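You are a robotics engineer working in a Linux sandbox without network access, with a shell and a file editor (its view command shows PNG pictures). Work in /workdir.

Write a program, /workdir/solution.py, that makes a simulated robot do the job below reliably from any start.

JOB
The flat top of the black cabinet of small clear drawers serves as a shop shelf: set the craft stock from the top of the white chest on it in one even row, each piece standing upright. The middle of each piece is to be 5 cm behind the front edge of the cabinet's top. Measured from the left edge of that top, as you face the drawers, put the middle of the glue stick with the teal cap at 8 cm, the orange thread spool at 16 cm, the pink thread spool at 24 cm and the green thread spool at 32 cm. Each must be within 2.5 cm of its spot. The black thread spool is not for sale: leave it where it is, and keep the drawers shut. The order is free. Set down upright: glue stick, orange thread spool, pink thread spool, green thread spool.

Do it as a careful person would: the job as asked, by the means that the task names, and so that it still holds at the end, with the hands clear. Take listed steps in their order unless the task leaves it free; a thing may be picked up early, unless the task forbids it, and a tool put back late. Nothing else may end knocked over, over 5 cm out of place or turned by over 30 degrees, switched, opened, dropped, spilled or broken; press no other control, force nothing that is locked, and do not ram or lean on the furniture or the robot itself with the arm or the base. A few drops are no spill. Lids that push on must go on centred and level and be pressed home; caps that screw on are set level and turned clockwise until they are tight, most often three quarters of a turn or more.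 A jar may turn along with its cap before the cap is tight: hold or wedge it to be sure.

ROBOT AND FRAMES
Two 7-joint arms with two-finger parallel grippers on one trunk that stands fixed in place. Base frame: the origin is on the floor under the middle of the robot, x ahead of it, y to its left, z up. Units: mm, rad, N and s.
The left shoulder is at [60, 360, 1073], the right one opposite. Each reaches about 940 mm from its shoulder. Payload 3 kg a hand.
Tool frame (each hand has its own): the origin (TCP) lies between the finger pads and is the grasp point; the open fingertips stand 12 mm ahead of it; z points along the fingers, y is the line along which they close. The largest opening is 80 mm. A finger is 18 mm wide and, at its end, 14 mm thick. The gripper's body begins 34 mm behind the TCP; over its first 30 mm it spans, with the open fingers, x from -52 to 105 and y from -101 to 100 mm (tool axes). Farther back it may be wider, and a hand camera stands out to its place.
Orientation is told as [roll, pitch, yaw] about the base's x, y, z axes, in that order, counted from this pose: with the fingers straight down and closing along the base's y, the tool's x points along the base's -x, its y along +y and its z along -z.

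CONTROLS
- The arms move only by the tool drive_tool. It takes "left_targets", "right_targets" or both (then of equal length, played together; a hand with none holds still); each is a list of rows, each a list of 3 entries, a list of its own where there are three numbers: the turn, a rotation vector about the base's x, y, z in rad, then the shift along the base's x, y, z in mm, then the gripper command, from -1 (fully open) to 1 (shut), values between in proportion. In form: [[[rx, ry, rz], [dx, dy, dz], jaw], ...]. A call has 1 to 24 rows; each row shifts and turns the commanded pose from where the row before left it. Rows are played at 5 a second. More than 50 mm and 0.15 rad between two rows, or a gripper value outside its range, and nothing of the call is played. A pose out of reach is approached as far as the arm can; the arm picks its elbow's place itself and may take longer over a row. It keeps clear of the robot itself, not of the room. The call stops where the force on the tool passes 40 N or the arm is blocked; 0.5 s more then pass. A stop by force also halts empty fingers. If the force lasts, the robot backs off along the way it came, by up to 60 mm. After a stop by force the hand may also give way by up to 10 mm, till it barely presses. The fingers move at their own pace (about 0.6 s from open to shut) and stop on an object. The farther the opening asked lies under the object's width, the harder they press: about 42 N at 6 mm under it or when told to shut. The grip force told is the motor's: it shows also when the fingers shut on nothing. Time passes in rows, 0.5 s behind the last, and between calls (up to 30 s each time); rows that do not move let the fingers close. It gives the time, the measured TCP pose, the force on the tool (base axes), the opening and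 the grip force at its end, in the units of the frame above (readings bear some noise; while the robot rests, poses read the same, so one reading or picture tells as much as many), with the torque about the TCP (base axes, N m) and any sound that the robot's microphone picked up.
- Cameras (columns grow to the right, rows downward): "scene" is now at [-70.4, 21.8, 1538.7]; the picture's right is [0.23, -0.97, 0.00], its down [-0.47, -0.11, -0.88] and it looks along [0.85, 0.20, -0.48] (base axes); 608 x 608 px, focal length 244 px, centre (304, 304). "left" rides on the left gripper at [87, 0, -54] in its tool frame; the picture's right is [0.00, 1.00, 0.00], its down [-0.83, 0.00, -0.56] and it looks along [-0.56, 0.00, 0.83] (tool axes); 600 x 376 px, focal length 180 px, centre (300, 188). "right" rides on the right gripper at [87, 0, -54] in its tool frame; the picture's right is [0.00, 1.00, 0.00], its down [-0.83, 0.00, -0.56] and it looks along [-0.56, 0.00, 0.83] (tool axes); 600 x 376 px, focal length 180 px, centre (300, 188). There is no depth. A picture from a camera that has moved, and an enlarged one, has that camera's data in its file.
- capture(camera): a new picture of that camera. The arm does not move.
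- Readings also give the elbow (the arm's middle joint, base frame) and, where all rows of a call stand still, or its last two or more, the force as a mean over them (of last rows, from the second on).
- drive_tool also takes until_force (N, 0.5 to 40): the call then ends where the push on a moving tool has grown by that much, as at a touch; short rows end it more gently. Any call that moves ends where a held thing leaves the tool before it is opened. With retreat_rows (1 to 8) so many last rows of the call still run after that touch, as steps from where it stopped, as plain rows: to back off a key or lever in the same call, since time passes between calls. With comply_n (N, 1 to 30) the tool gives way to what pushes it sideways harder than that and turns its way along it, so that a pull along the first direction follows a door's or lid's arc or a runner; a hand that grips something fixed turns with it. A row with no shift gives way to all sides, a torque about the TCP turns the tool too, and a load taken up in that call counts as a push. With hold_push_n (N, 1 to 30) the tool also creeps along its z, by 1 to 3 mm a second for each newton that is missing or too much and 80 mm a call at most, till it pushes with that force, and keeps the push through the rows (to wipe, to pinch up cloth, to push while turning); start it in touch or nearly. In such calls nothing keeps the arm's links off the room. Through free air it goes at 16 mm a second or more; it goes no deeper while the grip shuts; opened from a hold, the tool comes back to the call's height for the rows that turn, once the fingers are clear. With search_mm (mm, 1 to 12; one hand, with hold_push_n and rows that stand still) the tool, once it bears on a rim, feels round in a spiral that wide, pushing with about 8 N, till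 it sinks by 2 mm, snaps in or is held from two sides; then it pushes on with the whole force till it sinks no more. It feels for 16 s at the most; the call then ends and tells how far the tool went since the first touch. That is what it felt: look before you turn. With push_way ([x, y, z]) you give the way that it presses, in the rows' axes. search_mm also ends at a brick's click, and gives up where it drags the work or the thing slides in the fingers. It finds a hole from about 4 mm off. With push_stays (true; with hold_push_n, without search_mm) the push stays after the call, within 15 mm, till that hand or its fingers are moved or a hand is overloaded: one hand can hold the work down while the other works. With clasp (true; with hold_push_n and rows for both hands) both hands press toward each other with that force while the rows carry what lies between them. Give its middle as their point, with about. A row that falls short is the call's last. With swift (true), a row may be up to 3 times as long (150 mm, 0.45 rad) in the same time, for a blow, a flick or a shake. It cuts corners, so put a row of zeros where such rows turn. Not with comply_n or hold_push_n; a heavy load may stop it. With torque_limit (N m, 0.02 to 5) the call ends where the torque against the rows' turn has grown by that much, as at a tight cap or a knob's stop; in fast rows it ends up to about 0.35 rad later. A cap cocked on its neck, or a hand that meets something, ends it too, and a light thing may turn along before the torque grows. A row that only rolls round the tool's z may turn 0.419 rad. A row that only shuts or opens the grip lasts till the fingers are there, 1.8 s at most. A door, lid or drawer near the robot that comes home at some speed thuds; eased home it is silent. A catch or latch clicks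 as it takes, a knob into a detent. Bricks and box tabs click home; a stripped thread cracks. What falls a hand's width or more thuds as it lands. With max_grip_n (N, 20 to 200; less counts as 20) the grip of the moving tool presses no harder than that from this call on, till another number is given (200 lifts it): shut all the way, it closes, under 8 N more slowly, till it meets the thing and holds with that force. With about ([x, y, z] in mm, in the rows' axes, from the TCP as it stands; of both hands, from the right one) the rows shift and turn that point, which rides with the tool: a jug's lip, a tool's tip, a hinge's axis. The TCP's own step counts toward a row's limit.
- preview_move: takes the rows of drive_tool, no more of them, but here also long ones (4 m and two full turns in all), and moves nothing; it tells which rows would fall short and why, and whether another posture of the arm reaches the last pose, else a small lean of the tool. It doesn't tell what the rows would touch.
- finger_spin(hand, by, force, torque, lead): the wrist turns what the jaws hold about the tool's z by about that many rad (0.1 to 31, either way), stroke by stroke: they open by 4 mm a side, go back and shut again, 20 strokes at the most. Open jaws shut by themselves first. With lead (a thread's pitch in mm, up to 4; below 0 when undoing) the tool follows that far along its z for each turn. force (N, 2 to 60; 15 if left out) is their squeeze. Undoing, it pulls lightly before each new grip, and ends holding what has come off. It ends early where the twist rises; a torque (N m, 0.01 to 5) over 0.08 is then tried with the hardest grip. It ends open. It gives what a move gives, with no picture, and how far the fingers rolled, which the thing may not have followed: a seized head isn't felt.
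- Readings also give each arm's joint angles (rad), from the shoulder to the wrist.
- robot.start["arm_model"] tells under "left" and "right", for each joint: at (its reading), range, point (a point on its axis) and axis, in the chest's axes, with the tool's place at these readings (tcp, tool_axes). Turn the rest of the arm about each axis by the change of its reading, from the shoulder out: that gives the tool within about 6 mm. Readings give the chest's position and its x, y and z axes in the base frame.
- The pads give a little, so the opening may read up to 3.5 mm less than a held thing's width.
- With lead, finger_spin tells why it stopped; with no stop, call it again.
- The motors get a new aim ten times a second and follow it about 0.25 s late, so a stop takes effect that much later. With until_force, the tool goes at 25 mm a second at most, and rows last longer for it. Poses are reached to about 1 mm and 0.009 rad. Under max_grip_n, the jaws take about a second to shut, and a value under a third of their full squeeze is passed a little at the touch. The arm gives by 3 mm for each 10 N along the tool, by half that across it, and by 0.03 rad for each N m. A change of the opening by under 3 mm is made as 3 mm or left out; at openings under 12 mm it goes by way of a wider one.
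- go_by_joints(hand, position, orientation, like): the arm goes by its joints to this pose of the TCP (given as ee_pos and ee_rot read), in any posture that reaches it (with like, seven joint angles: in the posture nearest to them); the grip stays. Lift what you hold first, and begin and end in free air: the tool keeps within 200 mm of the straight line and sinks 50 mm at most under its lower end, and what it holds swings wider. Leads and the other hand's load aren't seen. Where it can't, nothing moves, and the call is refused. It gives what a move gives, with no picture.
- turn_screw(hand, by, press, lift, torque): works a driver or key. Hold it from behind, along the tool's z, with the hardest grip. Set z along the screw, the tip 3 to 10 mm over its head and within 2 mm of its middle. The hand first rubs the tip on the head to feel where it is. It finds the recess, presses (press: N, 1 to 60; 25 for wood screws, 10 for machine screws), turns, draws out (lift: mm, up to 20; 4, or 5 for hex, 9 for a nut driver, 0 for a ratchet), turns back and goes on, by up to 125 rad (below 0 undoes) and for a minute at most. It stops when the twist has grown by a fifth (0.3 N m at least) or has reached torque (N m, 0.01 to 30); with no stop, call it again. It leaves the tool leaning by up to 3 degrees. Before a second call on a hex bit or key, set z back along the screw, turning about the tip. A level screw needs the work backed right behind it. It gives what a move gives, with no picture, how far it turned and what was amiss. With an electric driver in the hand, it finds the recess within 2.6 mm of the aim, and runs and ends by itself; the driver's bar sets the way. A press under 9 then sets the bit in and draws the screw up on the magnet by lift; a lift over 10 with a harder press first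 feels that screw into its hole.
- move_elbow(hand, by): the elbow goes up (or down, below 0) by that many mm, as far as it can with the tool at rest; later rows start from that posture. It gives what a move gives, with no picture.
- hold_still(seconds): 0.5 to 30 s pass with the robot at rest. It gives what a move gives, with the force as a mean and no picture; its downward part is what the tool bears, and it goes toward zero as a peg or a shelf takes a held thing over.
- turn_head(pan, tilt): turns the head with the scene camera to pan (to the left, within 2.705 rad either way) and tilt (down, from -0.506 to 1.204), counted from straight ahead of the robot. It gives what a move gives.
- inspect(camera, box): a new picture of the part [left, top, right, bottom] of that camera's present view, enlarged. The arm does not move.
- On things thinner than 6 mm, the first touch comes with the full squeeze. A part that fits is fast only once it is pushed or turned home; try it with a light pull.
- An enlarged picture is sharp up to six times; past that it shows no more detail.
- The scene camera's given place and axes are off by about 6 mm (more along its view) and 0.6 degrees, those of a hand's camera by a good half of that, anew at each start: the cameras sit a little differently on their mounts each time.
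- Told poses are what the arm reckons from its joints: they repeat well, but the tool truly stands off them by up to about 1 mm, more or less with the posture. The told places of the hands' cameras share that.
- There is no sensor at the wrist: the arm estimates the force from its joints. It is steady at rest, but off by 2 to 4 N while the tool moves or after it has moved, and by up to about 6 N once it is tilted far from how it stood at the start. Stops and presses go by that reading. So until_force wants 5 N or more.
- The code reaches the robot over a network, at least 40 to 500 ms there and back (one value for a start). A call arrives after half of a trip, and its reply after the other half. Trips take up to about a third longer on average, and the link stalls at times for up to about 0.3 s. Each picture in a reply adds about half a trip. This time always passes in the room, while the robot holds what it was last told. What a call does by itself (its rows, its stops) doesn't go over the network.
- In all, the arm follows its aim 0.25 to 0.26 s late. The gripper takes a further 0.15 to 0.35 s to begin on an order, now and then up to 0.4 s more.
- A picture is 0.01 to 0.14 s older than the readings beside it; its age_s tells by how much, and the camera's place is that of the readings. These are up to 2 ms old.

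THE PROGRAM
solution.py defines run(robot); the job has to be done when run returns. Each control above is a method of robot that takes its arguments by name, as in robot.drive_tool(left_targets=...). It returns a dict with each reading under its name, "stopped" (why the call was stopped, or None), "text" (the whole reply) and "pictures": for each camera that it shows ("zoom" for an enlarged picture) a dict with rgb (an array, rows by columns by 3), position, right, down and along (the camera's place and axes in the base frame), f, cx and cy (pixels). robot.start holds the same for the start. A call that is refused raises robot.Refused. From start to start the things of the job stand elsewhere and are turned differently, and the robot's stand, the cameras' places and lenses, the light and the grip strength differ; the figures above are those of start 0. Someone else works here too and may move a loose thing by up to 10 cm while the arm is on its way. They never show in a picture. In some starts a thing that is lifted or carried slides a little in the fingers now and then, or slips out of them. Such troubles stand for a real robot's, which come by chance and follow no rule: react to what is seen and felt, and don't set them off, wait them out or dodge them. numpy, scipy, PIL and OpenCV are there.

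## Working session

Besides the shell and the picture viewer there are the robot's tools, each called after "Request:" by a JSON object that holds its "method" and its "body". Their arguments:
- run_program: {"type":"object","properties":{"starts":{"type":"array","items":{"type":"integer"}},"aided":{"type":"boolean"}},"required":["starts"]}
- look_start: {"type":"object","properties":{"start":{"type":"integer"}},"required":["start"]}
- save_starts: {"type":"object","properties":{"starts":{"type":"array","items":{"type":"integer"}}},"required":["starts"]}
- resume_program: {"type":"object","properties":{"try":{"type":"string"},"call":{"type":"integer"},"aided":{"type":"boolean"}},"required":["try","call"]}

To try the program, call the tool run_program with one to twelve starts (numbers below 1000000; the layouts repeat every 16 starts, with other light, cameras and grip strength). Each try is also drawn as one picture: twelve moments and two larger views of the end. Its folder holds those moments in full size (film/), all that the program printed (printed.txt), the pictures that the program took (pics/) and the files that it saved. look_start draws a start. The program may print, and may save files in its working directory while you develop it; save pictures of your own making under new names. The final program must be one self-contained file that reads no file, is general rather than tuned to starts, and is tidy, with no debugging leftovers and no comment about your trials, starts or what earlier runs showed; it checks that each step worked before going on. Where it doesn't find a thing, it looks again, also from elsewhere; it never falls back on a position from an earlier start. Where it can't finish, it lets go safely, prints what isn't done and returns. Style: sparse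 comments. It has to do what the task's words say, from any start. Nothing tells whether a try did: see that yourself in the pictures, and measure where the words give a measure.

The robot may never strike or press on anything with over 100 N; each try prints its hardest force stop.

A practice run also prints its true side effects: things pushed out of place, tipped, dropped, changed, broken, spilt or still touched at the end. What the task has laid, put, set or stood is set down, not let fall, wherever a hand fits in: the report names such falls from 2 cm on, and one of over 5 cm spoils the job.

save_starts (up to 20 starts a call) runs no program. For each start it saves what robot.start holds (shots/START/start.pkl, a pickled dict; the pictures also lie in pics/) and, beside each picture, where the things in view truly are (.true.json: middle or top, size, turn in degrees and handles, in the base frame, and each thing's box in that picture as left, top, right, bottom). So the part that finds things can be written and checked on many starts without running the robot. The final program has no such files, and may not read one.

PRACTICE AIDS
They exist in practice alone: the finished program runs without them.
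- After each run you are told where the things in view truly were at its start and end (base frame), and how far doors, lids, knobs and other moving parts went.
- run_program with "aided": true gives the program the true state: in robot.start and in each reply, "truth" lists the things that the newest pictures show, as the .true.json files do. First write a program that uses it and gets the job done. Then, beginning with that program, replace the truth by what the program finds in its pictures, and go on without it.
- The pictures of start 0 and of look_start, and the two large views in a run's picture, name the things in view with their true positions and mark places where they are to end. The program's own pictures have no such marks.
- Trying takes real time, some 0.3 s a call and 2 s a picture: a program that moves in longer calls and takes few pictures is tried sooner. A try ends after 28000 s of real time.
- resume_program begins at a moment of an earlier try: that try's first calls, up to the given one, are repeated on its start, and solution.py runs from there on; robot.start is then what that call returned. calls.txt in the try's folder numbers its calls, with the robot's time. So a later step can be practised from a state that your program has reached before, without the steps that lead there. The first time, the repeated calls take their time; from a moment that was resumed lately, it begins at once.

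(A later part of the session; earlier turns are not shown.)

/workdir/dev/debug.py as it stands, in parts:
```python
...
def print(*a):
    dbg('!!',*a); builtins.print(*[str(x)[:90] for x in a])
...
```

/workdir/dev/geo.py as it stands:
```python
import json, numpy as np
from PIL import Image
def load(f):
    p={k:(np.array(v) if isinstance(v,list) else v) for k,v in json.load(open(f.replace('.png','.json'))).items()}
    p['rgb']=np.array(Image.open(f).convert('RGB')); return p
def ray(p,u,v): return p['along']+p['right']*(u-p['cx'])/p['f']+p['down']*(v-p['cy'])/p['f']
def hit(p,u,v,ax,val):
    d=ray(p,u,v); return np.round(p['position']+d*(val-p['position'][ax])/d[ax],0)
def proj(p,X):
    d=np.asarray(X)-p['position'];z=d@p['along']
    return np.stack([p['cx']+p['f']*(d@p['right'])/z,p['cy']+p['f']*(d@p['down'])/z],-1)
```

Request:
{"method": "run_program", "body": {"starts": [63,64,65,66,67,68,69,70,71,72,73,74]}}

```text
start 63: the program ran to its end; ended at 226 s after 137 calls; force stops 0; side effects: none; picture: runs/039_start63/film.png
truly, at the start (base frame, mm): glue stick middle [591.0, 360.0, 861.0], turned -90.0 degrees; button cabinet top top [908.0, 200.0, 1120.0], turned -90.0 degrees; thread spool middle [668.0, 275.0, 841.0], turned -112.0 degrees; thread spool middle [681.0, 122.0, 841.0], turned 49.0 degrees; thread spool middle [652.0, 38.0, 841.0], turned -96.0 degrees; part-used ball of yarn middle [820.0, -10.0, 1561.0], turned 50.0 degrees
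truly, at the end (base frame, mm): glue stick middle [879.0, 318.0, 1161.0], turned -105.0 degrees; button cabinet top top [908.0, 200.0, 1120.0], turned -90.0 degrees; thread spool middle [879.0, 240.0, 1141.0], turned -179.0 degrees; thread spool middle [877.0, 158.0, 1141.0], turned 34.0 degrees; thread spool middle [878.0, 79.0, 1141.0], turned 167.0 degrees; glue stick cap middle [879.0, 318.0, 1200.0], turned -105.0 degrees; top second button cabinet drawer middle [903.0, 248.0, 1068.0], slid to 0.0 (shut 0.0, open 125.0); top third button cabinet drawer middle [903.0, 151.0, 1068.0], slid to 0.0 (shut 0.0, open 125.0); top left button cabinet drawer middle [903.0, 345.0, 1068.0], slid to 0.0 (shut 0.0, open 125.0); second second button cabinet drawer middle [903.0, 248.0, 995.0], slid to 0.0 (shut 0.0, open 125.0); second third button cabinet drawer middle [903.0, 151.0, 995.0], slid to 0.0 (shut 0.0, open 125.0); top right button cabinet drawer middle [903.0, 54.0, 1068.0], slid to 0.0 (shut 0.0, open 125.0); second left button cabinet drawer middle [903.0, 345.0, 995.0], slid to 0.0 (shut 0.0, open 125.0); second right button cabinet drawer middle [903.0, 54.0, 995.0], slid to 0.0 (shut 0.0, open 125.0); third second button cabinet drawer middle [903.0, 248.0, 922.0], slid to 0.0 (shut 0.0, open 125.0); third third button cabinet drawer middle [903.0, 151.0, 922.0], slid to 0.0 (shut 0.0, open 125.0)
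truly, parts that move: pattern book front half turns from 0 (shut) to 180 (open) degrees: -0 at the start, -0 to -0 on the way, -0 at the end; top third button cabinet drawer slides from 0 (shut) to 125 (open) mm: 0 at the start, 0 to 0 on the way, 0 at the end; top second button cabinet drawer slides from 0 (shut) to 125 (open) mm: 0 at the start, 0 to 0 on the way, 0 at the end; top left button cabinet drawer slides from 0 (shut) to 125 (open) mm: 0 at the start, 0 to 0 on the way, 0 at the end; top right button cabinet drawer slides from 0 (shut) to 125 (open) mm: 0 at the start, 0 to 0 on the way, 0 at the end; second second button cabinet drawer slides from 0 (shut) to 125 (open) mm: 0 at the start, 0 to 0 on the way, 0 at the end; second third button cabinet drawer slides from 0 (shut) to 125 (open) mm: 0 at the start, 0 to 0 on the way, 0 at the end; second left button cabinet drawer slides from 0 (shut) to 125 (open) mm: 0 at the start, 0 to 0 on the way, 0 at the end

start 64: the program ran to its end; ended at 253 s after 147 calls; force stops 0; side effects: glue tipped; thread spool tipped; glue on the floor; glue/cap on the floor; thread spool on the floor; picture: runs/039_start64/film.png
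truly, at the start (base frame, mm): glue stick middle [621.0, 410.0, 861.0], turned -90.0 degrees; button cabinet top top [908.0, 250.0, 1120.0], turned -90.0 degrees; thread spool middle [591.0, 336.0, 841.0], turned -107.0 degrees; thread spool middle [573.0, 175.0, 841.0], turned 176.0 degrees; thread spool middle [734.0, 119.0, 841.0], turned -27.0 degrees; knitting pattern book middle [875.0, 250.0, 1543.0], turned -90.0 degrees; pattern book front half middle [875.0, 250.0, 1549.0], turned to -0.0 degrees (shut 0.0, open 180.0); glue stick cap middle [621.0, 410.0, 900.0], turned -90.0 degrees; top left button cabinet drawer middle [903.0, 395.0, 1068.0], slid to 0.0 (shut 0.0, open 125.0); top second button cabinet drawer middle [903.0, 298.0, 1068.0], slid to 0.0 (shut 0.0, open 125.0)
truly, at the end (base frame, mm): button cabinet top top [908.0, 250.0, 1120.0], turned -90.0 degrees; thread spool middle [877.0, 288.0, 1141.0], turned -136.0 degrees; thread spool middle [877.0, 209.0, 1141.0], turned 154.0 degrees; top second button cabinet drawer middle [903.0, 298.0, 1068.0], slid to 0.0 (shut 0.0, open 125.0); top third button cabinet drawer middle [903.0, 201.0, 1068.0], slid to 0.0 (shut 0.0, open 125.0); top left button cabinet drawer middle [903.0, 395.0, 1068.0], slid to 0.0 (shut 0.0, open 125.0); second second button cabinet drawer middle [903.0, 298.0, 995.0], slid to 0.0 (shut 0.0, open 125.0); second third button cabinet drawer middle [903.0, 201.0, 995.0], slid to 0.0 (shut 0.0, open 125.0); top right button cabinet drawer middle [903.0, 104.0, 1068.0], slid to 0.0 (shut 0.0, open 125.0); second left button cabinet drawer middle [903.0, 395.0, 995.0], slid to 0.0 (shut 0.0, open 125.0); second right button cabinet drawer middle [903.0, 104.0,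 995.0], slid to 0.0 (shut 0.0, open 125.0); third second button cabinet drawer middle [903.0, 298.0, 922.0], slid to 0.0 (shut 0.0, open 125.0); third third button cabinet drawer middle [903.0, 201.0, 922.0], slid to 0.0 (shut 0.0, open 125.0); third left button cabinet drawer middle [903.0, 395.0, 922.0], slid to -0.0 (shut 0.0, open 125.0); third right button cabinet drawer middle [903.0, 104.0, 922.0], slid to -0.0 (shut 0.0, open 125.0); bottom second button cabinet drawer middle [903.0, 298.0, 849.0], slid to 0.0 (shut 0.0, open 125.0)
truly, parts that move: pattern book front half turns from 0 (shut) to 180 (open) degrees: -0 at the start, -0 to -0 on the way, -0 at the end; top left button cabinet drawer slides from 0 (shut) to 125 (open) mm: 0 at the start, 0 to 0 on the way, 0 at the end; top second button cabinet drawer slides from 0 (shut) to 125 (open) mm: 0 at the start, 0 to 0 on the way, 0 at the end; top third button cabinet drawer slides from 0 (shut) to 125 (open) mm: 0 at the start, 0 to 0 on the way, 0 at the end; top right button cabinet drawer slides from 0 (shut) to 125 (open) mm: 0 at the start, 0 to 0 on the way, 0 at the end; second second button cabinet drawer slides from 0 (shut) to 125 (open) mm: 0 at the start, 0 to 0 on the way, 0 at the end; second third button cabinet drawer slides from 0 (shut) to 125 (open) mm: 0 at the start, 0 to 0 on the way, 0 at the end; second left button cabinet drawer slides from 0 (shut) to 125 (open) mm: 0 at the start, 0 to 0 on the way, 0 at the end
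the hand stopped on its way: stopped in row 6 (left hand): the held thing left the tool; the commanded pose is now the measured one
the glue stick slid in the fingers
the hand stopped on its way: stopped in row 2 (left hand): the held thing left the tool; the commanded pose is now the measured one
Not done: the green thread spool was not found.
Not done: the glue stick was not found.

start 65: the program ran to its end; ended at 234 s after 134 calls; force stops 0; side effects: none; picture: runs/039_start65/film.png
truly, at the start (base frame, mm): glue stick middle [614.0, 360.0, 861.0], turned -90.0 degrees; button cabinet top top [908.0, 200.0, 1120.0], turned -90.0 degrees; thread spool middle [724.0, 328.0, 841.0], turned 146.0 degrees; thread spool middle [665.0, 141.0, 841.0], turned 170.0 degrees; thread spool middle [691.0, 30.0, 841.0], turned -172.0 degrees; part-used ball of yarn middle [820.0, -10.0, 1561.0], turned 50.0 degrees; right window sash middle [142.0, 652.0, 1540.0], turned to 0.0 degrees (shut 0.0, open 80.0)
truly, at the end (base frame, mm): glue stick middle [876.0, 318.0, 1161.0], turned -98.0 degrees; button cabinet top top [908.0, 200.0, 1120.0], turned -90.0 degrees; thread spool middle [876.0, 238.0, 1141.0], turned 124.0 degrees; thread spool middle [876.0, 159.0, 1141.0], turned 139.0 degrees; thread spool middle [875.0, 79.0, 1141.0], turned 106.0 degrees; glue stick cap middle [876.0, 318.0, 1200.0], turned -98.0 degrees; top second button cabinet drawer middle [903.0, 249.0, 1068.0], slid to 0.0 (shut 0.0, open 125.0); top third button cabinet drawer middle [903.0, 152.0, 1068.0], slid to 0.0 (shut 0.0, open 125.0); top left button cabinet drawer middle [903.0, 346.0, 1068.0], slid to 0.0 (shut 0.0, open 125.0); second second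 button cabinet drawer middle [903.0, 249.0, 995.0], slid to 0.0 (shut 0.0, open 125.0); second third button cabinet drawer middle [903.0, 152.0, 995.0], slid to 0.0 (shut 0.0, open 125.0); top right button cabinet drawer middle [903.0, 55.0, 1068.0], slid to 0.0 (shut 0.0, open 125.0); second left button cabinet drawer middle [903.0, 346.0, 995.0], slid to 0.0 (shut 0.0, open 125.0); second right button cabinet drawer middle [903.0, 55.0, 995.0], slid to 0.0 (shut 0.0, open 125.0); third second button cabinet drawer middle [903.0, 249.0, 922.0], slid to 0.0 (shut 0.0, open 125.0); third third button cabinet drawer middle [903.0, 152.0, 922.0], slid to 0.0 (shut 0.0, open 125.0)
truly, parts that move: right window sash turns from 0 (shut) to 80 (open) degrees: 0 at the start, 0 to 0 on the way, 0 at the end; pattern book front half turns from 0 (shut) to 180 (open) degrees: -0 at the start, -0 to -0 on the way, -0 at the end; top third button cabinet drawer slides from 0 (shut) to 125 (open) mm: 0 at the start, 0 to 0 on the way, 0 at the end; top second button cabinet drawer slides from 0 (shut) to 125 (open) mm: 0 at the start, 0 to 0 on the way, 0 at the end; top left button cabinet drawer slides from 0 (shut) to 125 (open) mm: 0 at the start, 0 to 0 on the way, 0 at the end; top right button cabinet drawer slides from 0 (shut) to 125 (open) mm: 0 at the start, 0 to 0 on the way, 0 at the end; second second button cabinet drawer slides from 0 (shut) to 125 (open) mm: 0 at the start, 0 to 0 on the way, 0 at the end; second third button cabinet drawer slides from 0 (shut) to 125 (open) mm: 0 at the start, 0 to 0 on the way, 0 at the end

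start 66: the program ran to its end; ended at 206 s after 135 calls; force stops 0; side effects: none; picture: runs/039_start66/film.png
truly, at the start (base frame, mm): glue stick middle [601.0, 360.0, 861.0], turned -90.0 degrees; button cabinet top top [908.0, 200.0, 1120.0], turned -90.0 degrees; thread spool middle [574.0, 270.0, 841.0], turned -103.0 degrees; thread spool middle [681.0, 82.0, 841.0], turned 77.0 degrees; thread spool middle [644.0, 33.0, 841.0], turned 0.0 degrees; part-used ball of yarn middle [820.0, -10.0, 1561.0], turned 50.0 degrees; right window sash middle [142.0, 652.0, 1540.0], turned to 0.0 degrees (shut 0.0, open 80.0)
truly, at the end (base frame, mm): glue stick middle [876.0, 319.0, 1161.0], turned -105.0 degrees; button cabinet top top [908.0, 200.0, 1120.0], turned -90.0 degrees; thread spool middle [876.0, 240.0, 1141.0], turned -125.0 degrees; thread spool middle [877.0, 160.0, 1141.0], turned 62.0 degrees; thread spool middle [878.0, 80.0, 1141.0], turned -36.0 degrees; glue stick cap middle [876.0, 319.0, 1200.0], turned -105.0 degrees; top second button cabinet drawer middle [903.0, 249.0, 1068.0], slid to 0.0 (shut 0.0, open 125.0); top third button cabinet drawer middle [903.0, 152.0, 1068.0], slid to 0.0 (shut 0.0, open 125.0); top left button cabinet drawer middle [903.0, 346.0, 1068.0], slid to 0.0 (shut 0.0, open 125.0); second second button cabinet drawer middle [903.0, 249.0, 995.0], slid to 0.0 (shut 0.0, open 125.0); second third button cabinet drawer middle [903.0, 152.0, 995.0], slid to 0.0 (shut 0.0, open 125.0); top right button cabinet drawer middle [903.0, 55.0, 1068.0], slid to 0.0 (shut 0.0, open 125.0); second left button cabinet drawer middle [903.0, 346.0, 995.0], slid to 0.0 (shut 0.0, open 125.0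); second right button cabinet drawer middle [903.0, 55.0, 995.0], slid to 0.0 (shut 0.0, open 125.0); third second button cabinet drawer middle [903.0, 249.0, 922.0], slid to 0.0 (shut 0.0, open 125.0); third third button cabinet drawer middle [903.0, 152.0, 922.0], slid to 0.0 (shut 0.0, open 125.0)
truly, parts that move: right window sash turns from 0 (shut) to 80 (open) degrees: 0 at the start, 0 to 0 on the way, 0 at the end; pattern book front half turns from 0 (shut) to 180 (open) degrees: -0 at the start, -0 to -0 on the way, -0 at the end; top second button cabinet drawer slides from 0 (shut) to 125 (open) mm: 0 at the start, 0 to 0 on the way, 0 at the end; top third button cabinet drawer slides from 0 (shut) to 125 (open) mm: 0 at the start, 0 to 0 on the way, 0 at the end; top left button cabinet drawer slides from 0 (shut) to 125 (open) mm: 0 at the start, 0 to 0 on the way, 0 at the end; top right button cabinet drawer slides from 0 (shut) to 125 (open) mm: 0 at the start, 0 to 0 on the way, 0 at the end; second second button cabinet drawer slides from 0 (shut) to 125 (open) mm: 0 at the start, 0 to 0 on the way, 0 at the end; second third button cabinet drawer slides from 0 (shut) to 125 (open) mm: 0 at the start, 0 to 0 on the way, 0 at the end

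start 67: the program ran to its end; ended at 239 s after 156 calls; force stops 0; side effects: thread spool tipped; thread spool on the floor; thread spool was pushed out of place; thread spool was dropped, not set down; picture: runs/039_start67/film.png
truly, at the start (base frame, mm): glue stick middle [585.0, 410.0, 861.0], turned -90.0 degrees; button cabinet top top [908.0, 250.0, 1120.0], turned -90.0 degrees; thread spool middle [624.0, 269.0, 841.0], turned 26.0 degrees; thread spool middle [597.0, 177.0, 841.0], turned -101.0 degrees; thread spool middle [648.0, 79.0, 841.0], turned -101.0 degrees
truly, at the end (base frame, mm): glue stick middle [879.0, 368.0, 1161.0], turned -98.0 degrees; button cabinet top top [908.0, 250.0, 1120.0], turned -90.0 degrees; thread spool middle [880.0, 291.0, 1141.0], turned 11.0 degrees; thread spool middle [880.0, 209.0, 1141.0], turned -123.0 degrees; thread spool middle [880.0, 129.0, 1141.0], turned -146.0 degrees; glue stick cap middle [879.0, 368.0, 1200.0], turned -98.0 degrees; top second button cabinet drawer middle [903.0, 298.0, 1068.0], slid to 0.0 (shut 0.0, open 125.0); top third button cabinet drawer middle [903.0, 201.0, 1068.0], slid to 0.0 (shut 0.0, open 125.0); top left button cabinet drawer middle [903.0, 395.0, 1068.0], slid to 0.0 (shut 0.0, open 125.0); second second button cabinet drawer middle [903.0, 298.0, 995.0], slid to 0.0 (shut 0.0, open 125.0); second third button cabinet drawer middle [903.0, 201.0, 995.0], slid to 0.0 (shut 0.0, open 125.0); top right button cabinet drawer middle [903.0, 104.0, 1068.0], slid to 0.0 (shut 0.0, open 125.0); second left button cabinet drawer middle [903.0, 395.0, 995.0], slid to 0.0 (shut 0.0, open 125.0); second right button cabinet drawer middle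 [903.0, 104.0, 995.0], slid to 0.0 (shut 0.0, open 125.0); third second button cabinet drawer middle [903.0, 298.0, 922.0], slid to 0.0 (shut 0.0, open 125.0); third third button cabinet drawer middle [903.0, 201.0, 922.0], slid to 0.0 (shut 0.0, open 125.0)
truly, parts that move: pattern book front half turns from 0 (shut) to 180 (open) degrees: -0 at the start, -0 to -0 on the way, -0 at the end; top second button cabinet drawer slides from 0 (shut) to 125 (open) mm: 0 at the start, 0 to 0 on the way, 0 at the end; top third button cabinet drawer slides from 0 (shut) to 125 (open) mm: 0 at the start, 0 to 0 on the way, 0 at the end; top left button cabinet drawer slides from 0 (shut) to 125 (open) mm: 0 at the start, 0 to 0 on the way, 0 at the end; top right button cabinet drawer slides from 0 (shut) to 125 (open) mm: 0 at the start, 0 to 0 on the way, 0 at the end; second second button cabinet drawer slides from 0 (shut) to 125 (open) mm: 0 at the start, 0 to 0 on the way, 0 at the end; second third button cabinet drawer slides from 0 (shut) to 125 (open) mm: 0 at the start, 0 to 0 on the way, 0 at the end; second left button cabinet drawer slides from 0 (shut) to 125 (open) mm: 0 at the start, 0 to 0 on the way, 0 at the end

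start 68: the program ran to its end; ended at 230 s after 140 calls; force stops 0; side effects: none; picture: runs/039_start68/film.png
truly, at the start (base frame, mm): glue stick middle [684.0, 410.0, 861.0], turned -90.0 degrees; button cabinet top top [908.0, 250.0, 1120.0], turned -90.0 degrees; thread spool middle [709.0, 357.0, 841.0], turned 90.0 degrees; thread spool middle [647.0, 189.0, 841.0], turned -180.0 degrees; thread spool middle [675.0, 116.0, 841.0], turned 14.0 degrees; knitting pattern book middle [875.0, 250.0, 1543.0], turned -90.0 degrees
truly, at the end (base frame, mm): glue stick middle [875.0, 370.0, 1161.0], turned -82.0 degrees; button cabinet top top [908.0, 250.0, 1120.0], turned -90.0 degrees; thread spool middle [877.0, 291.0, 1141.0], turned 24.0 degrees; thread spool middle [878.0, 211.0, 1141.0], turned 157.0 degrees; thread spool middle [879.0, 130.0, 1141.0], turned 21.0 degrees; glue stick cap middle [875.0, 370.0, 1200.0], turned -82.0 degrees; top second button cabinet drawer middle [903.0, 299.0, 1068.0], slid to 0.0 (shut 0.0, open 125.0); top third button cabinet drawer middle [903.0, 202.0, 1068.0], slid to 0.0 (shut 0.0, open 125.0); top left button cabinet drawer middle [903.0, 396.0, 1068.0], slid to 0.0 (shut 0.0, open 125.0); second second button cabinet drawer middle [903.0, 299.0, 995.0], slid to 0.0 (shut 0.0, open 125.0); second third button cabinet drawer middle [903.0, 202.0, 995.0], slid to 0.0 (shut 0.0, open 125.0); top right button cabinet drawer middle [903.0, 105.0, 1068.0], slid to 0.0 (shut 0.0, open 125.0); second left button cabinet drawer middle [903.0, 396.0, 995.0], slid to 0.0 (shut 0.0, open 125.0); second right button cabinet drawer middle [903.0, 105.0, 995.0], slid to 0.0 (shut 0.0, open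 125.0); third second button cabinet drawer middle [903.0, 299.0, 922.0], slid to 0.0 (shut 0.0, open 125.0); third third button cabinet drawer middle [903.0, 202.0, 922.0], slid to 0.0 (shut 0.0, open 125.0)
truly, parts that move: pattern book front half turns from 0 (shut) to 180 (open) degrees: -0 at the start, -0 to -0 on the way, -0 at the end; top third button cabinet drawer slides from 0 (shut) to 125 (open) mm: 0 at the start, 0 to 0 on the way, 0 at the end; top second button cabinet drawer slides from 0 (shut) to 125 (open) mm: 0 at the start, 0 to 0 on the way, 0 at the end; top left button cabinet drawer slides from 0 (shut) to 125 (open) mm: 0 at the start, 0 to 0 on the way, 0 at the end; top right button cabinet drawer slides from 0 (shut) to 125 (open) mm: 0 at the start, 0 to 0 on the way, 0 at the end; second second button cabinet drawer slides from 0 (shut) to 125 (open) mm: 0 at the start, 0 to 0 on the way, 0 at the end; second third button cabinet drawer slides from 0 (shut) to 125 (open) mm: 0 at the start, 0 to 0 on the way, 0 at the end; second left button cabinet drawer slides from 0 (shut) to 125 (open) mm: 0 at the start, 0 to 0 on the way, 0 at the end
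the orange thread spool slid in the fingers
the glue stick slid in the fingers

start 69: the program ran to its end; ended at 254 s after 137 calls; force stops 0; side effects: none; picture: runs/039_start69/film.png
truly, at the start (base frame, mm): glue stick middle [667.0, 360.0, 861.0], turned -90.0 degrees; button cabinet top top [908.0, 200.0, 1120.0], turned -90.0 degrees; thread spool middle [717.0, 322.0, 841.0], turned 167.0 degrees; thread spool middle [681.0, 168.0, 841.0], turned -13.0 degrees; thread spool middle [589.0, 55.0, 841.0], turned 117.0 degrees; part-used ball of yarn middle [820.0, -10.0, 1561.0], turned 50.0 degrees; part-used ball of yarn middle [880.0, -80.0, 1565.0], turned -20.0 degrees
truly, at the end (base frame, mm): glue stick middle [877.0, 318.0, 1161.0], turned -83.0 degrees; button cabinet top top [908.0, 200.0, 1120.0], turned -90.0 degrees; thread spool middle [878.0, 238.0, 1141.0], turned 145.0 degrees; thread spool middle [879.0, 158.0, 1141.0], turned -43.0 degrees; thread spool middle [879.0, 79.0, 1141.0], turned 94.0 degrees; glue stick cap middle [877.0, 318.0, 1200.0], turned -83.0 degrees; top second button cabinet drawer middle [903.0, 249.0, 1068.0], slid to 0.0 (shut 0.0, open 125.0); top third button cabinet drawer middle [903.0, 152.0, 1068.0], slid to 0.0 (shut 0.0, open 125.0); top left button cabinet drawer middle [903.0, 346.0, 1068.0], slid to 0.0 (shut 0.0, open 125.0); second second button cabinet drawer middle [903.0, 249.0, 995.0], slid to 0.0 (shut 0.0, open 125.0); second third button cabinet drawer middle [903.0, 152.0, 995.0], slid to 0.0 (shut 0.0, open 125.0); top right button cabinet drawer middle [903.0, 55.0, 1068.0], slid to 0.0 (shut 0.0, open 125.0); second left button cabinet drawer middle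 [903.0, 346.0, 995.0], slid to 0.0 (shut 0.0, open 125.0); second right button cabinet drawer middle [903.0, 55.0, 995.0], slid to 0.0 (shut 0.0, open 125.0); third second button cabinet drawer middle [903.0, 249.0, 922.0], slid to 0.0 (shut 0.0, open 125.0); third third button cabinet drawer middle [903.0, 152.0, 922.0], slid to 0.0 (shut 0.0, open 125.0)
truly, parts that move: pattern book front half turns from 0 (shut) to 180 (open) degrees: -0 at the start, -0 to -0 on the way, -0 at the end; top third button cabinet drawer slides from 0 (shut) to 125 (open) mm: 0 at the start, 0 to 0 on the way, 0 at the end; top second button cabinet drawer slides from 0 (shut) to 125 (open) mm: 0 at the start, 0 to 0 on the way, 0 at the end; top left button cabinet drawer slides from 0 (shut) to 125 (open) mm: 0 at the start, 0 to 0 on the way, 0 at the end; top right button cabinet drawer slides from 0 (shut) to 125 (open) mm: 0 at the start, 0 to 0 on the way, 0 at the end; second second button cabinet drawer slides from 0 (shut) to 125 (open) mm: 0 at the start, 0 to 0 on the way, 0 at the end; second third button cabinet drawer slides from 0 (shut) to 125 (open) mm: 0 at the start, 0 to 0 on the way, 0 at the end; second left button cabinet drawer slides from 0 (shut) to 125 (open) mm: 0 at the start, 0 to 0 on the way, 0 at the end

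start 70: the program ran to its end; ended at 219 s after 142 calls; force stops 0; side effects: none; picture: runs/039_start70/film.png
truly, at the start (base frame, mm): glue stick middle [672.0, 360.0, 861.0], turned -90.0 degrees; button cabinet top top [958.0, 200.0, 1120.0], turned -90.0 degrees; thread spool middle [775.0, 246.0, 841.0], turned -152.0 degrees; thread spool middle [711.0, 164.0, 841.0], turned 103.0 degrees; thread spool middle [781.0, 84.0, 841.0], turned 128.0 degrees; part-used ball of yarn middle [870.0, -10.0, 1561.0], turned 50.0 degrees
truly, at the end (base frame, mm): glue stick middle [925.0, 319.0, 1161.0], turned -105.0 degrees; button cabinet top top [958.0, 200.0, 1120.0], turned -90.0 degrees; thread spool middle [924.0, 239.0, 1141.0], turned 166.0 degrees; thread spool middle [925.0, 159.0, 1141.0], turned 72.0 degrees; thread spool middle [926.0, 80.0, 1141.0], turned 67.0 degrees; glue stick cap middle [925.0, 319.0, 1200.0], turned -105.0 degrees; top second button cabinet drawer middle [953.0, 248.0, 1068.0], slid to 0.0 (shut 0.0, open 125.0); top third button cabinet drawer middle [953.0, 151.0, 1068.0], slid to 0.0 (shut 0.0, open 125.0); top left button cabinet drawer middle [953.0, 345.0, 1068.0], slid to 0.0 (shut 0.0, open 125.0); second second button cabinet drawer middle [953.0, 248.0, 995.0], slid to 0.0 (shut 0.0, open 125.0); second third button cabinet drawer middle [953.0, 151.0, 995.0], slid to 0.0 (shut 0.0, open 125.0); top right button cabinet drawer middle [953.0, 54.0, 1068.0], slid to 0.0 (shut 0.0, open 125.0); second left button cabinet drawer middle [953.0, 345.0, 995.0], slid to 0.0 (shut 0.0, open 125.0); second right button cabinet drawer middle [953.0, 54.0, 995.0], slid to 0.0 (shut 0.0, open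 125.0); third second button cabinet drawer middle [953.0, 248.0, 922.0], slid to 0.0 (shut 0.0, open 125.0); third third button cabinet drawer middle [953.0, 151.0, 922.0], slid to 0.0 (shut 0.0, open 125.0)
truly, parts that move: pattern book front half turns from 0 (shut) to 180 (open) degrees: -0 at the start, -0 to -0 on the way, -0 at the end; top third button cabinet drawer slides from 0 (shut) to 125 (open) mm: 0 at the start, 0 to 0 on the way, 0 at the end; top second button cabinet drawer slides from 0 (shut) to 125 (open) mm: 0 at the start, 0 to 0 on the way, 0 at the end; top right button cabinet drawer slides from 0 (shut) to 125 (open) mm: 0 at the start, 0 to 0 on the way, 0 at the end; top left button cabinet drawer slides from 0 (shut) to 125 (open) mm: 0 at the start, 0 to 0 on the way, 0 at the end; second second button cabinet drawer slides from 0 (shut) to 125 (open) mm: 0 at the start, 0 to 0 on the way, 0 at the end; second third button cabinet drawer slides from 0 (shut) to 125 (open) mm: 0 at the start, 0 to 0 on the way, 0 at the end; second left button cabinet drawer slides from 0 (shut) to 125 (open) mm: 0 at the start, 0 to 0 on the way, 0 at the end

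start 71: the program ran to its end; ended at 246 s after 141 calls; force stops 0; side effects: none; picture: runs/039_start71/film.png
truly, at the start (base frame, mm): glue stick middle [615.0, 360.0, 861.0], turned -90.0 degrees; button cabinet top top [908.0, 200.0, 1120.0], turned -90.0 degrees; thread spool middle [578.0, 230.0, 841.0], turned -45.0 degrees; thread spool middle [599.0, 92.0, 841.0], turned -31.0 degrees; thread spool middle [676.0, 69.0, 841.0], turned 172.0 degrees; knitting pattern book middle [875.0, 200.0, 1543.0], turned -90.0 degrees; pattern book front half middle [875.0, 200.0, 1549.0], turned to -0.0 degrees (shut 0.0, open 180.0)
truly, at the end (base frame, mm): glue stick middle [880.0, 319.0, 1161.0], turned -105.0 degrees; button cabinet top top [908.0, 200.0, 1120.0], turned -90.0 degrees; thread spool middle [878.0, 239.0, 1141.0], turned -68.0 degrees; thread spool middle [878.0, 159.0, 1141.0], turned -46.0 degrees; thread spool middle [878.0, 79.0, 1141.0], turned 74.0 degrees; glue stick cap middle [880.0, 319.0, 1200.0], turned -105.0 degrees; top second button cabinet drawer middle [903.0, 249.0, 1068.0], slid to 0.0 (shut 0.0, open 125.0); top third button cabinet drawer middle [903.0, 152.0, 1068.0], slid to 0.0 (shut 0.0, open 125.0); top left button cabinet drawer middle [903.0, 346.0, 1068.0], slid to 0.0 (shut 0.0, open 125.0); second second button cabinet drawer middle [903.0, 249.0, 995.0], slid to 0.0 (shut 0.0, open 125.0); second third button cabinet drawer middle [903.0, 152.0, 995.0], slid to 0.0 (shut 0.0, open 125.0); top right button cabinet drawer middle [903.0, 55.0, 1068.0], slid to 0.0 (shut 0.0, open 125.0); second left button cabinet drawer middle [903.0, 346.0, 995.0], slid to 0.0 (shut 0.0, open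 125.0); second right button cabinet drawer middle [903.0, 55.0, 995.0], slid to 0.0 (shut 0.0, open 125.0); third second button cabinet drawer middle [903.0, 249.0, 922.0], slid to 0.0 (shut 0.0, open 125.0); third third button cabinet drawer middle [903.0, 152.0, 922.0], slid to 0.0 (shut 0.0, open 125.0)
truly, parts that move: pattern book front half turns from 0 (shut) to 180 (open) degrees: -0 at the start, -0 to -0 on the way, -0 at the end; top third button cabinet drawer slides from 0 (shut) to 125 (open) mm: 0 at the start, 0 to 0 on the way, 0 at the end; top second button cabinet drawer slides from 0 (shut) to 125 (open) mm: 0 at the start, 0 to 0 on the way, 0 at the end; top right button cabinet drawer slides from 0 (shut) to 125 (open) mm: 0 at the start, 0 to 0 on the way, 0 at the end; top left button cabinet drawer slides from 0 (shut) to 125 (open) mm: 0 at the start, 0 to 0 on the way, 0 at the end; second second button cabinet drawer slides from 0 (shut) to 125 (open) mm: 0 at the start, 0 to 0 on the way, 0 at the end; second third button cabinet drawer slides from 0 (shut) to 125 (open) mm: 0 at the start, 0 to 0 on the way, 0 at the end; second left button cabinet drawer slides from 0 (shut) to 125 (open) mm: 0 at the start, 0 to 0 on the way, 0 at the end

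start 72: the program ran to its end; ended at 210 s after 134 calls; force stops 0; side effects: none; picture: runs/039_start72/film.png
truly, at the start (base frame, mm): glue stick middle [722.0, 410.0, 861.0], turned -90.0 degrees; button cabinet top top [958.0, 250.0, 1120.0], turned -90.0 degrees; thread spool middle [736.0, 346.0, 841.0], turned 165.0 degrees; thread spool middle [627.0, 166.0, 841.0], turned -138.0 degrees; thread spool middle [833.0, 88.0, 841.0], turned -40.0 degrees
truly, at the end (base frame, mm): glue stick middle [928.0, 369.0, 1161.0], turned -98.0 degrees; button cabinet top top [958.0, 250.0, 1120.0], turned -90.0 degrees; thread spool middle [928.0, 289.0, 1141.0], turned 113.0 degrees; thread spool middle [929.0, 210.0, 1141.0], turned -161.0 degrees; thread spool middle [929.0, 129.0, 1141.0], turned -47.0 degrees; glue stick cap middle [928.0, 369.0, 1200.0], turned -98.0 degrees; top second button cabinet drawer middle [953.0, 298.0, 1068.0], slid to 0.0 (shut 0.0, open 125.0); top third button cabinet drawer middle [953.0, 201.0, 1068.0], slid to 0.0 (shut 0.0, open 125.0); top left button cabinet drawer middle [953.0, 395.0, 1068.0], slid to 0.0 (shut 0.0, open 125.0); second second button cabinet drawer middle [953.0, 298.0, 995.0], slid to 0.0 (shut 0.0, open 125.0); second third button cabinet drawer middle [953.0, 201.0, 995.0], slid to 0.0 (shut 0.0, open 125.0); top right button cabinet drawer middle [953.0, 104.0, 1068.0], slid to 0.0 (shut 0.0, open 125.0); second left button cabinet drawer middle [953.0, 395.0, 995.0], slid to 0.0 (shut 0.0, open 125.0); second right button cabinet drawer middle [953.0, 104.0, 995.0], slid to 0.0 (shut 0.0, open 125.0); third second button cabinet drawer middle [953.0, 298.0, 922.0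], slid to 0.0 (shut 0.0, open 125.0); third third button cabinet drawer middle [953.0, 201.0, 922.0], slid to 0.0 (shut 0.0, open 125.0)
truly, parts that move: pattern book front half turns from 0 (shut) to 180 (open) degrees: -0 at the start, -0 to -0 on the way, -0 at the end; top second button cabinet drawer slides from 0 (shut) to 125 (open) mm: 0 at the start, 0 to 0 on the way, 0 at the end; top third button cabinet drawer slides from 0 (shut) to 125 (open) mm: 0 at the start, 0 to 0 on the way, 0 at the end; top left button cabinet drawer slides from 0 (shut) to 125 (open) mm: 0 at the start, 0 to 0 on the way, 0 at the end; top right button cabinet drawer slides from 0 (shut) to 125 (open) mm: 0 at the start, 0 to 0 on the way, 0 at the end; second second button cabinet drawer slides from 0 (shut) to 125 (open) mm: 0 at the start, 0 to 0 on the way, 0 at the end; second third button cabinet drawer slides from 0 (shut) to 125 (open) mm: 0 at the start, 0 to 0 on the way, 0 at the end; second left button cabinet drawer slides from 0 (shut) to 125 (open) mm: 0 at the start, 0 to 0 on the way, 0 at the end

start 73: the program ran to its end; ended at 241 s after 135 calls; force stops 0; side effects: none; picture: runs/039_start73/film.png
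truly, at the start (base frame, mm): glue stick middle [585.0, 360.0, 861.0], turned -90.0 degrees; button cabinet top top [908.0, 200.0, 1120.0], turned -90.0 degrees; thread spool middle [666.0, 272.0, 841.0], turned 18.0 degrees; thread spool middle [597.0, 79.0, 841.0], turned -8.0 degrees; thread spool middle [742.0, 39.0, 841.0], turned -123.0 degrees
truly, at the end (base frame, mm): glue stick middle [876.0, 319.0, 1161.0], turned -105.0 degrees; button cabinet top top [908.0, 200.0, 1120.0], turned -90.0 degrees; thread spool middle [876.0, 239.0, 1141.0], turned -49.0 degrees; thread spool middle [876.0, 159.0, 1141.0], turned -116.0 degrees; thread spool middle [876.0, 78.0, 1141.0], turned -157.0 degrees; glue stick cap middle [876.0, 319.0, 1200.0], turned -105.0 degrees; top second button cabinet drawer middle [903.0, 249.0, 1068.0], slid to 0.0 (shut 0.0, open 125.0); top third button cabinet drawer middle [903.0, 152.0, 1068.0], slid to 0.0 (shut 0.0, open 125.0); top left button cabinet drawer middle [903.0, 346.0, 1068.0], slid to 0.0 (shut 0.0, open 125.0); second second button cabinet drawer middle [903.0, 249.0, 995.0], slid to 0.0 (shut 0.0, open 125.0); second third button cabinet drawer middle [903.0, 152.0, 995.0], slid to 0.0 (shut 0.0, open 125.0); top right button cabinet drawer middle [903.0, 55.0, 1068.0], slid to 0.0 (shut 0.0, open 125.0); second left button cabinet drawer middle [903.0, 346.0, 995.0], slid to 0.0 (shut 0.0, open 125.0); second right button cabinet drawer middle [903.0, 55.0, 995.0], slid to 0.0 (shut 0.0, open 125.0); third second button cabinet drawer middle [903.0, 249.0, 922.0], slid to 0.0 (shut 0.0, open 125.0); third third button cabinet drawer middle [903.0, 152.0, 922.0], slid to 0.0 (shut 0.0, open 125.0)
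truly, parts that move: pattern book front half turns from 0 (shut) to 180 (open) degrees: -0 at the start, -0 to -0 on the way, -0 at the end; top third button cabinet drawer slides from 0 (shut) to 125 (open) mm: 0 at the start, 0 to 0 on the way, 0 at the end; top second button cabinet drawer slides from 0 (shut) to 125 (open) mm: 0 at the start, 0 to 0 on the way, 0 at the end; top left button cabinet drawer slides from 0 (shut) to 125 (open) mm: 0 at the start, 0 to 0 on the way, 0 at the end; top right button cabinet drawer slides from 0 (shut) to 125 (open) mm: 0 at the start, 0 to 0 on the way, 0 at the end; second second button cabinet drawer slides from 0 (shut) to 125 (open) mm: 0 at the start, 0 to 0 on the way, 0 at the end; second third button cabinet drawer slides from 0 (shut) to 125 (open) mm: 0 at the start, 0 to 0 on the way, 0 at the end; second left button cabinet drawer slides from 0 (shut) to 125 (open) mm: 0 at the start, 0 to 0 on the way, 0 at the end

start 74: the program ran to its end; ended at 211 s after 137 calls; force stops 0; side effects: none; picture: runs/039_start74/film.png
truly, at the start (base frame, mm): glue stick middle [648.0, 327.0, 861.0], turned -90.0 degrees; button cabinet top top [908.0, 200.0, 1120.0], turned -90.0 degrees; thread spool middle [719.0, 295.0, 841.0], turned -105.0 degrees; thread spool middle [680.0, 111.0, 841.0], turned -126.0 degrees; thread spool middle [600.0, 58.0, 841.0], turned 85.0 degrees; right window sash middle [142.0, 652.0, 1540.0], turned to 0.0 degrees (shut 0.0, open 80.0)
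truly, at the end (base frame, mm): glue stick middle [875.0, 320.0, 1161.0], turned -98.0 degrees; button cabinet top top [908.0, 200.0, 1120.0], turned -90.0 degrees; thread spool middle [876.0, 241.0, 1141.0], turned -127.0 degrees; thread spool middle [877.0, 160.0, 1141.0], turned -155.0 degrees; thread spool middle [877.0, 81.0, 1141.0], turned 63.0 degrees; glue stick cap middle [875.0, 320.0, 1200.0], turned -98.0 degrees; top second button cabinet drawer middle [903.0, 248.0, 1068.0], slid to 0.0 (shut 0.0, open 125.0); top third button cabinet drawer middle [903.0, 151.0, 1068.0], slid to 0.0 (shut 0.0, open 125.0); top left button cabinet drawer middle [903.0, 345.0, 1068.0], slid to 0.0 (shut 0.0, open 125.0); second second button cabinet drawer middle [903.0, 248.0, 995.0], slid to 0.0 (shut 0.0, open 125.0); second third button cabinet drawer middle [903.0, 151.0, 995.0], slid to 0.0 (shut 0.0, open 125.0); top right button cabinet drawer middle [903.0, 54.0, 1068.0], slid to 0.0 (shut 0.0, open 125.0); second left button cabinet drawer middle [903.0, 345.0, 995.0], slid to 0.0 (shut 0.0, open 125.0); second right button cabinet drawer middle [903.0, 54.0, 995.0], slid to 0.0 (shut 0.0, open 125.0); third second button cabinet drawer middle [903.0, 248.0, 922.0], slid to 0.0 (shut 0.0, open 125.0); third third button cabinet drawer middle [903.0, 151.0, 922.0], slid to 0.0 (shut 0.0, open 125.0)
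truly, parts that move: right window sash turns from 0 (shut) to 80 (open) degrees: 0 at the start, 0 to 0 on the way, 0 at the end; pattern book front half turns from 0 (shut) to 180 (open) degrees: -0 at the start, -0 to -0 on the way, -0 at the end; top second button cabinet drawer slides from 0 (shut) to 125 (open) mm: 0 at the start, 0 to 0 on the way, 0 at the end; top third button cabinet drawer slides from 0 (shut) to 125 (open) mm: 0 at the start, 0 to 0 on the way, 0 at the end; top left button cabinet drawer slides from 0 (shut) to 125 (open) mm: 0 at the start, 0 to 0 on the way, 0 at the end; top right button cabinet drawer slides from 0 (shut) to 125 (open) mm: 0 at the start, 0 to 0 on the way, 0 at the end; second second button cabinet drawer slides from 0 (shut) to 125 (open) mm: 0 at the start, 0 to 0 on the way, 0 at the end; second third button cabinet drawer slides from 0 (shut) to 125 (open) mm: 0 at the start, 0 to 0 on the way, 0 at the end
```

View /workdir/runs/039_start67/film.png

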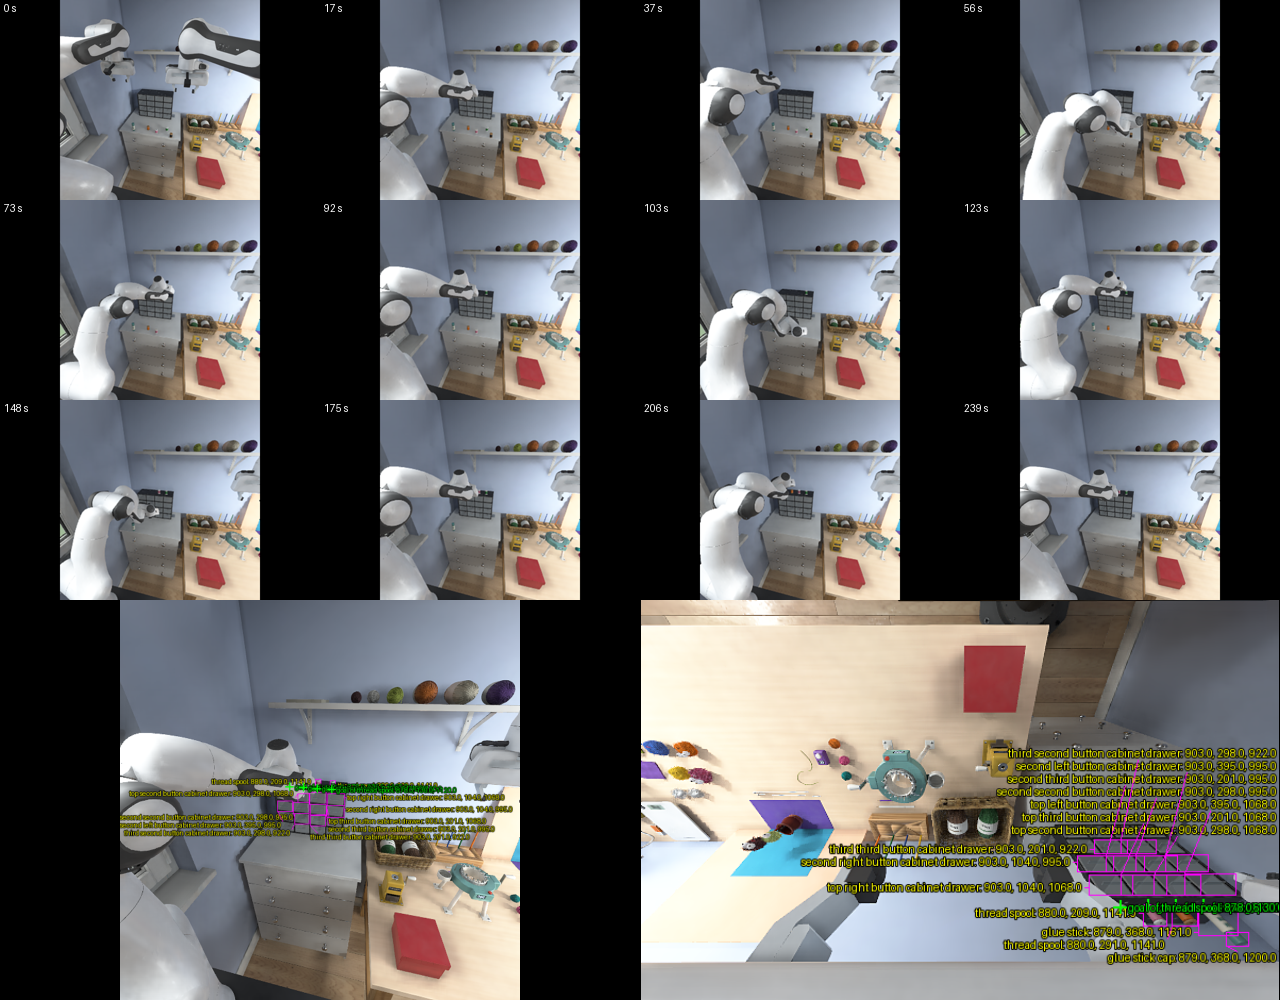

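```bash
cd /workdir; ls runs/039_start67/ ; ls runs/039_start67/pics/*.png | xargs -n1 basename | tr '\n' ' '; echo; grep -n "inspect\|go_by" runs/039_start67/calls.txt | cut -d: -f2 | tr '\n' ';'; cat runs/039_start67/printed.txt; cat dev/data.py | head -30
```

```text
calls.txt
film
film.png
pics
printed.txt
solution.py
000_left.png 000_right.png 000_scene.png 002_scene.png 004_left.png 005_left.png 006_zoom.png 013_left.png 014_zoom.png 017_left.png 018_zoom.png 021_left.png 022_zoom.png 027_left.png 028_zoom.png 030_left.png 031_zoom.png 038_left.png 041_left.png 043_left.png 050_left.png 052_left.png 056_left.png 061_left.png 073_left.png 076_left.png 078_left.png 085_left.png 087_left.png 091_left.png 095_left.png 108_left.png 110_left.png 112_left.png 118_left.png 120_left.png 124_left.png 128_left.png 140_left.png 142_left.png 144_left.png 150_left.png 153_left.png 156_left.png 160_left.png 166_left.png 167_zoom.png 169_left.png 170_zoom.png 174_left.png 175_zoom.png 178_left.png 179_zoom.png 182_left.png 183_zoom.png 
6 7.3 s inspect;12 19.4 s inspect;15 23.0 s inspect;19 27.2 s inspect;23 37.2 s inspect;26 41.8 s inspect;55 90.1 s go_by_joints;83 132.1 s go_by_joints;111 173.1 s go_by_joints;139 212.9 s inspect;142 216.4 s inspect;146 220.6 s inspect;150 228.3 s inspect;153 232.9 s inspect;import sys,glob,json; sys.path.insert(0,'dev')
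from geo import *
RUNS=['runs/005_start0']+[f'runs/006_start{s}' for s in (1,2,3,4,5,6,8,10,13,15)]
def shots(run):
    L=json.load(open(run+'/log.json')); F=[f for f in sorted(glob.glob(run+'/pics/*.png')) if '/000_' not in f]
    for l,f in zip(L,F): l['file']=f
    return L
import cv2
def crop(p,X,half,size=200):
    u,v=proj(p,X); z=(np.array(X)-p['position'])@p['along']; h=half*p['f']/z
    s=size/(2*h); M=np.array([[s,0,size/2-s*(u-.5)],[0,s,size/2-s*(v-.5)]])
    return cv2.warpAffine(p['rgb'],M,(size,size),flags=cv2.INTER_CUBIC)
```

```bash
cd /workdir/dev; cat geo.py | head -20; python3 - <<'E'
from PIL import Image
d='/workdir/runs/039_start67/pics/'
ims=[Image.open(d+f).convert('RGB') for f in ('006_zoom.png','014_zoom.png','018_zoom.png','031_zoom.png')]
print([i.size for i in ims])
W=640; ims=[i.resize((W,int(i.height*W/i.width))) for i in ims]
H=max(i.height for i in ims)
o=Image.new('RGB',(2*W,2*H))
for k,i in enumerate(ims): o.paste(i,(k%2*W,k//2*H))
o.save('m.png')
E
```

```text
import json, numpy as np
from PIL import Image
def load(f):
    p={k:(np.array(v) if isinstance(v,list) else v) for k,v in json.load(open(f.replace('.png','.json'))).items()}
    p['rgb']=np.array(Image.open(f).convert('RGB')); return p
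def ray(p,u,v): return p['along']+p['right']*(u-p['cx'])/p['f']+p['down']*(v-p['cy'])/p['f']
def hit(p,u,v,ax,val):
    d=ray(p,u,v); return np.round(p['position']+d*(val-p['position'][ax])/d[ax],0)
def proj(p,X):
    d=np.asarray(X)-p['position'];z=d@p['along']
    return np.stack([p['cx']+p['f']*(d@p['right'])/z,p['cy']+p['f']*(d@p['down'])/z],-1)
[(600, 376), (600, 376), (600, 376), (600, 376)]
```

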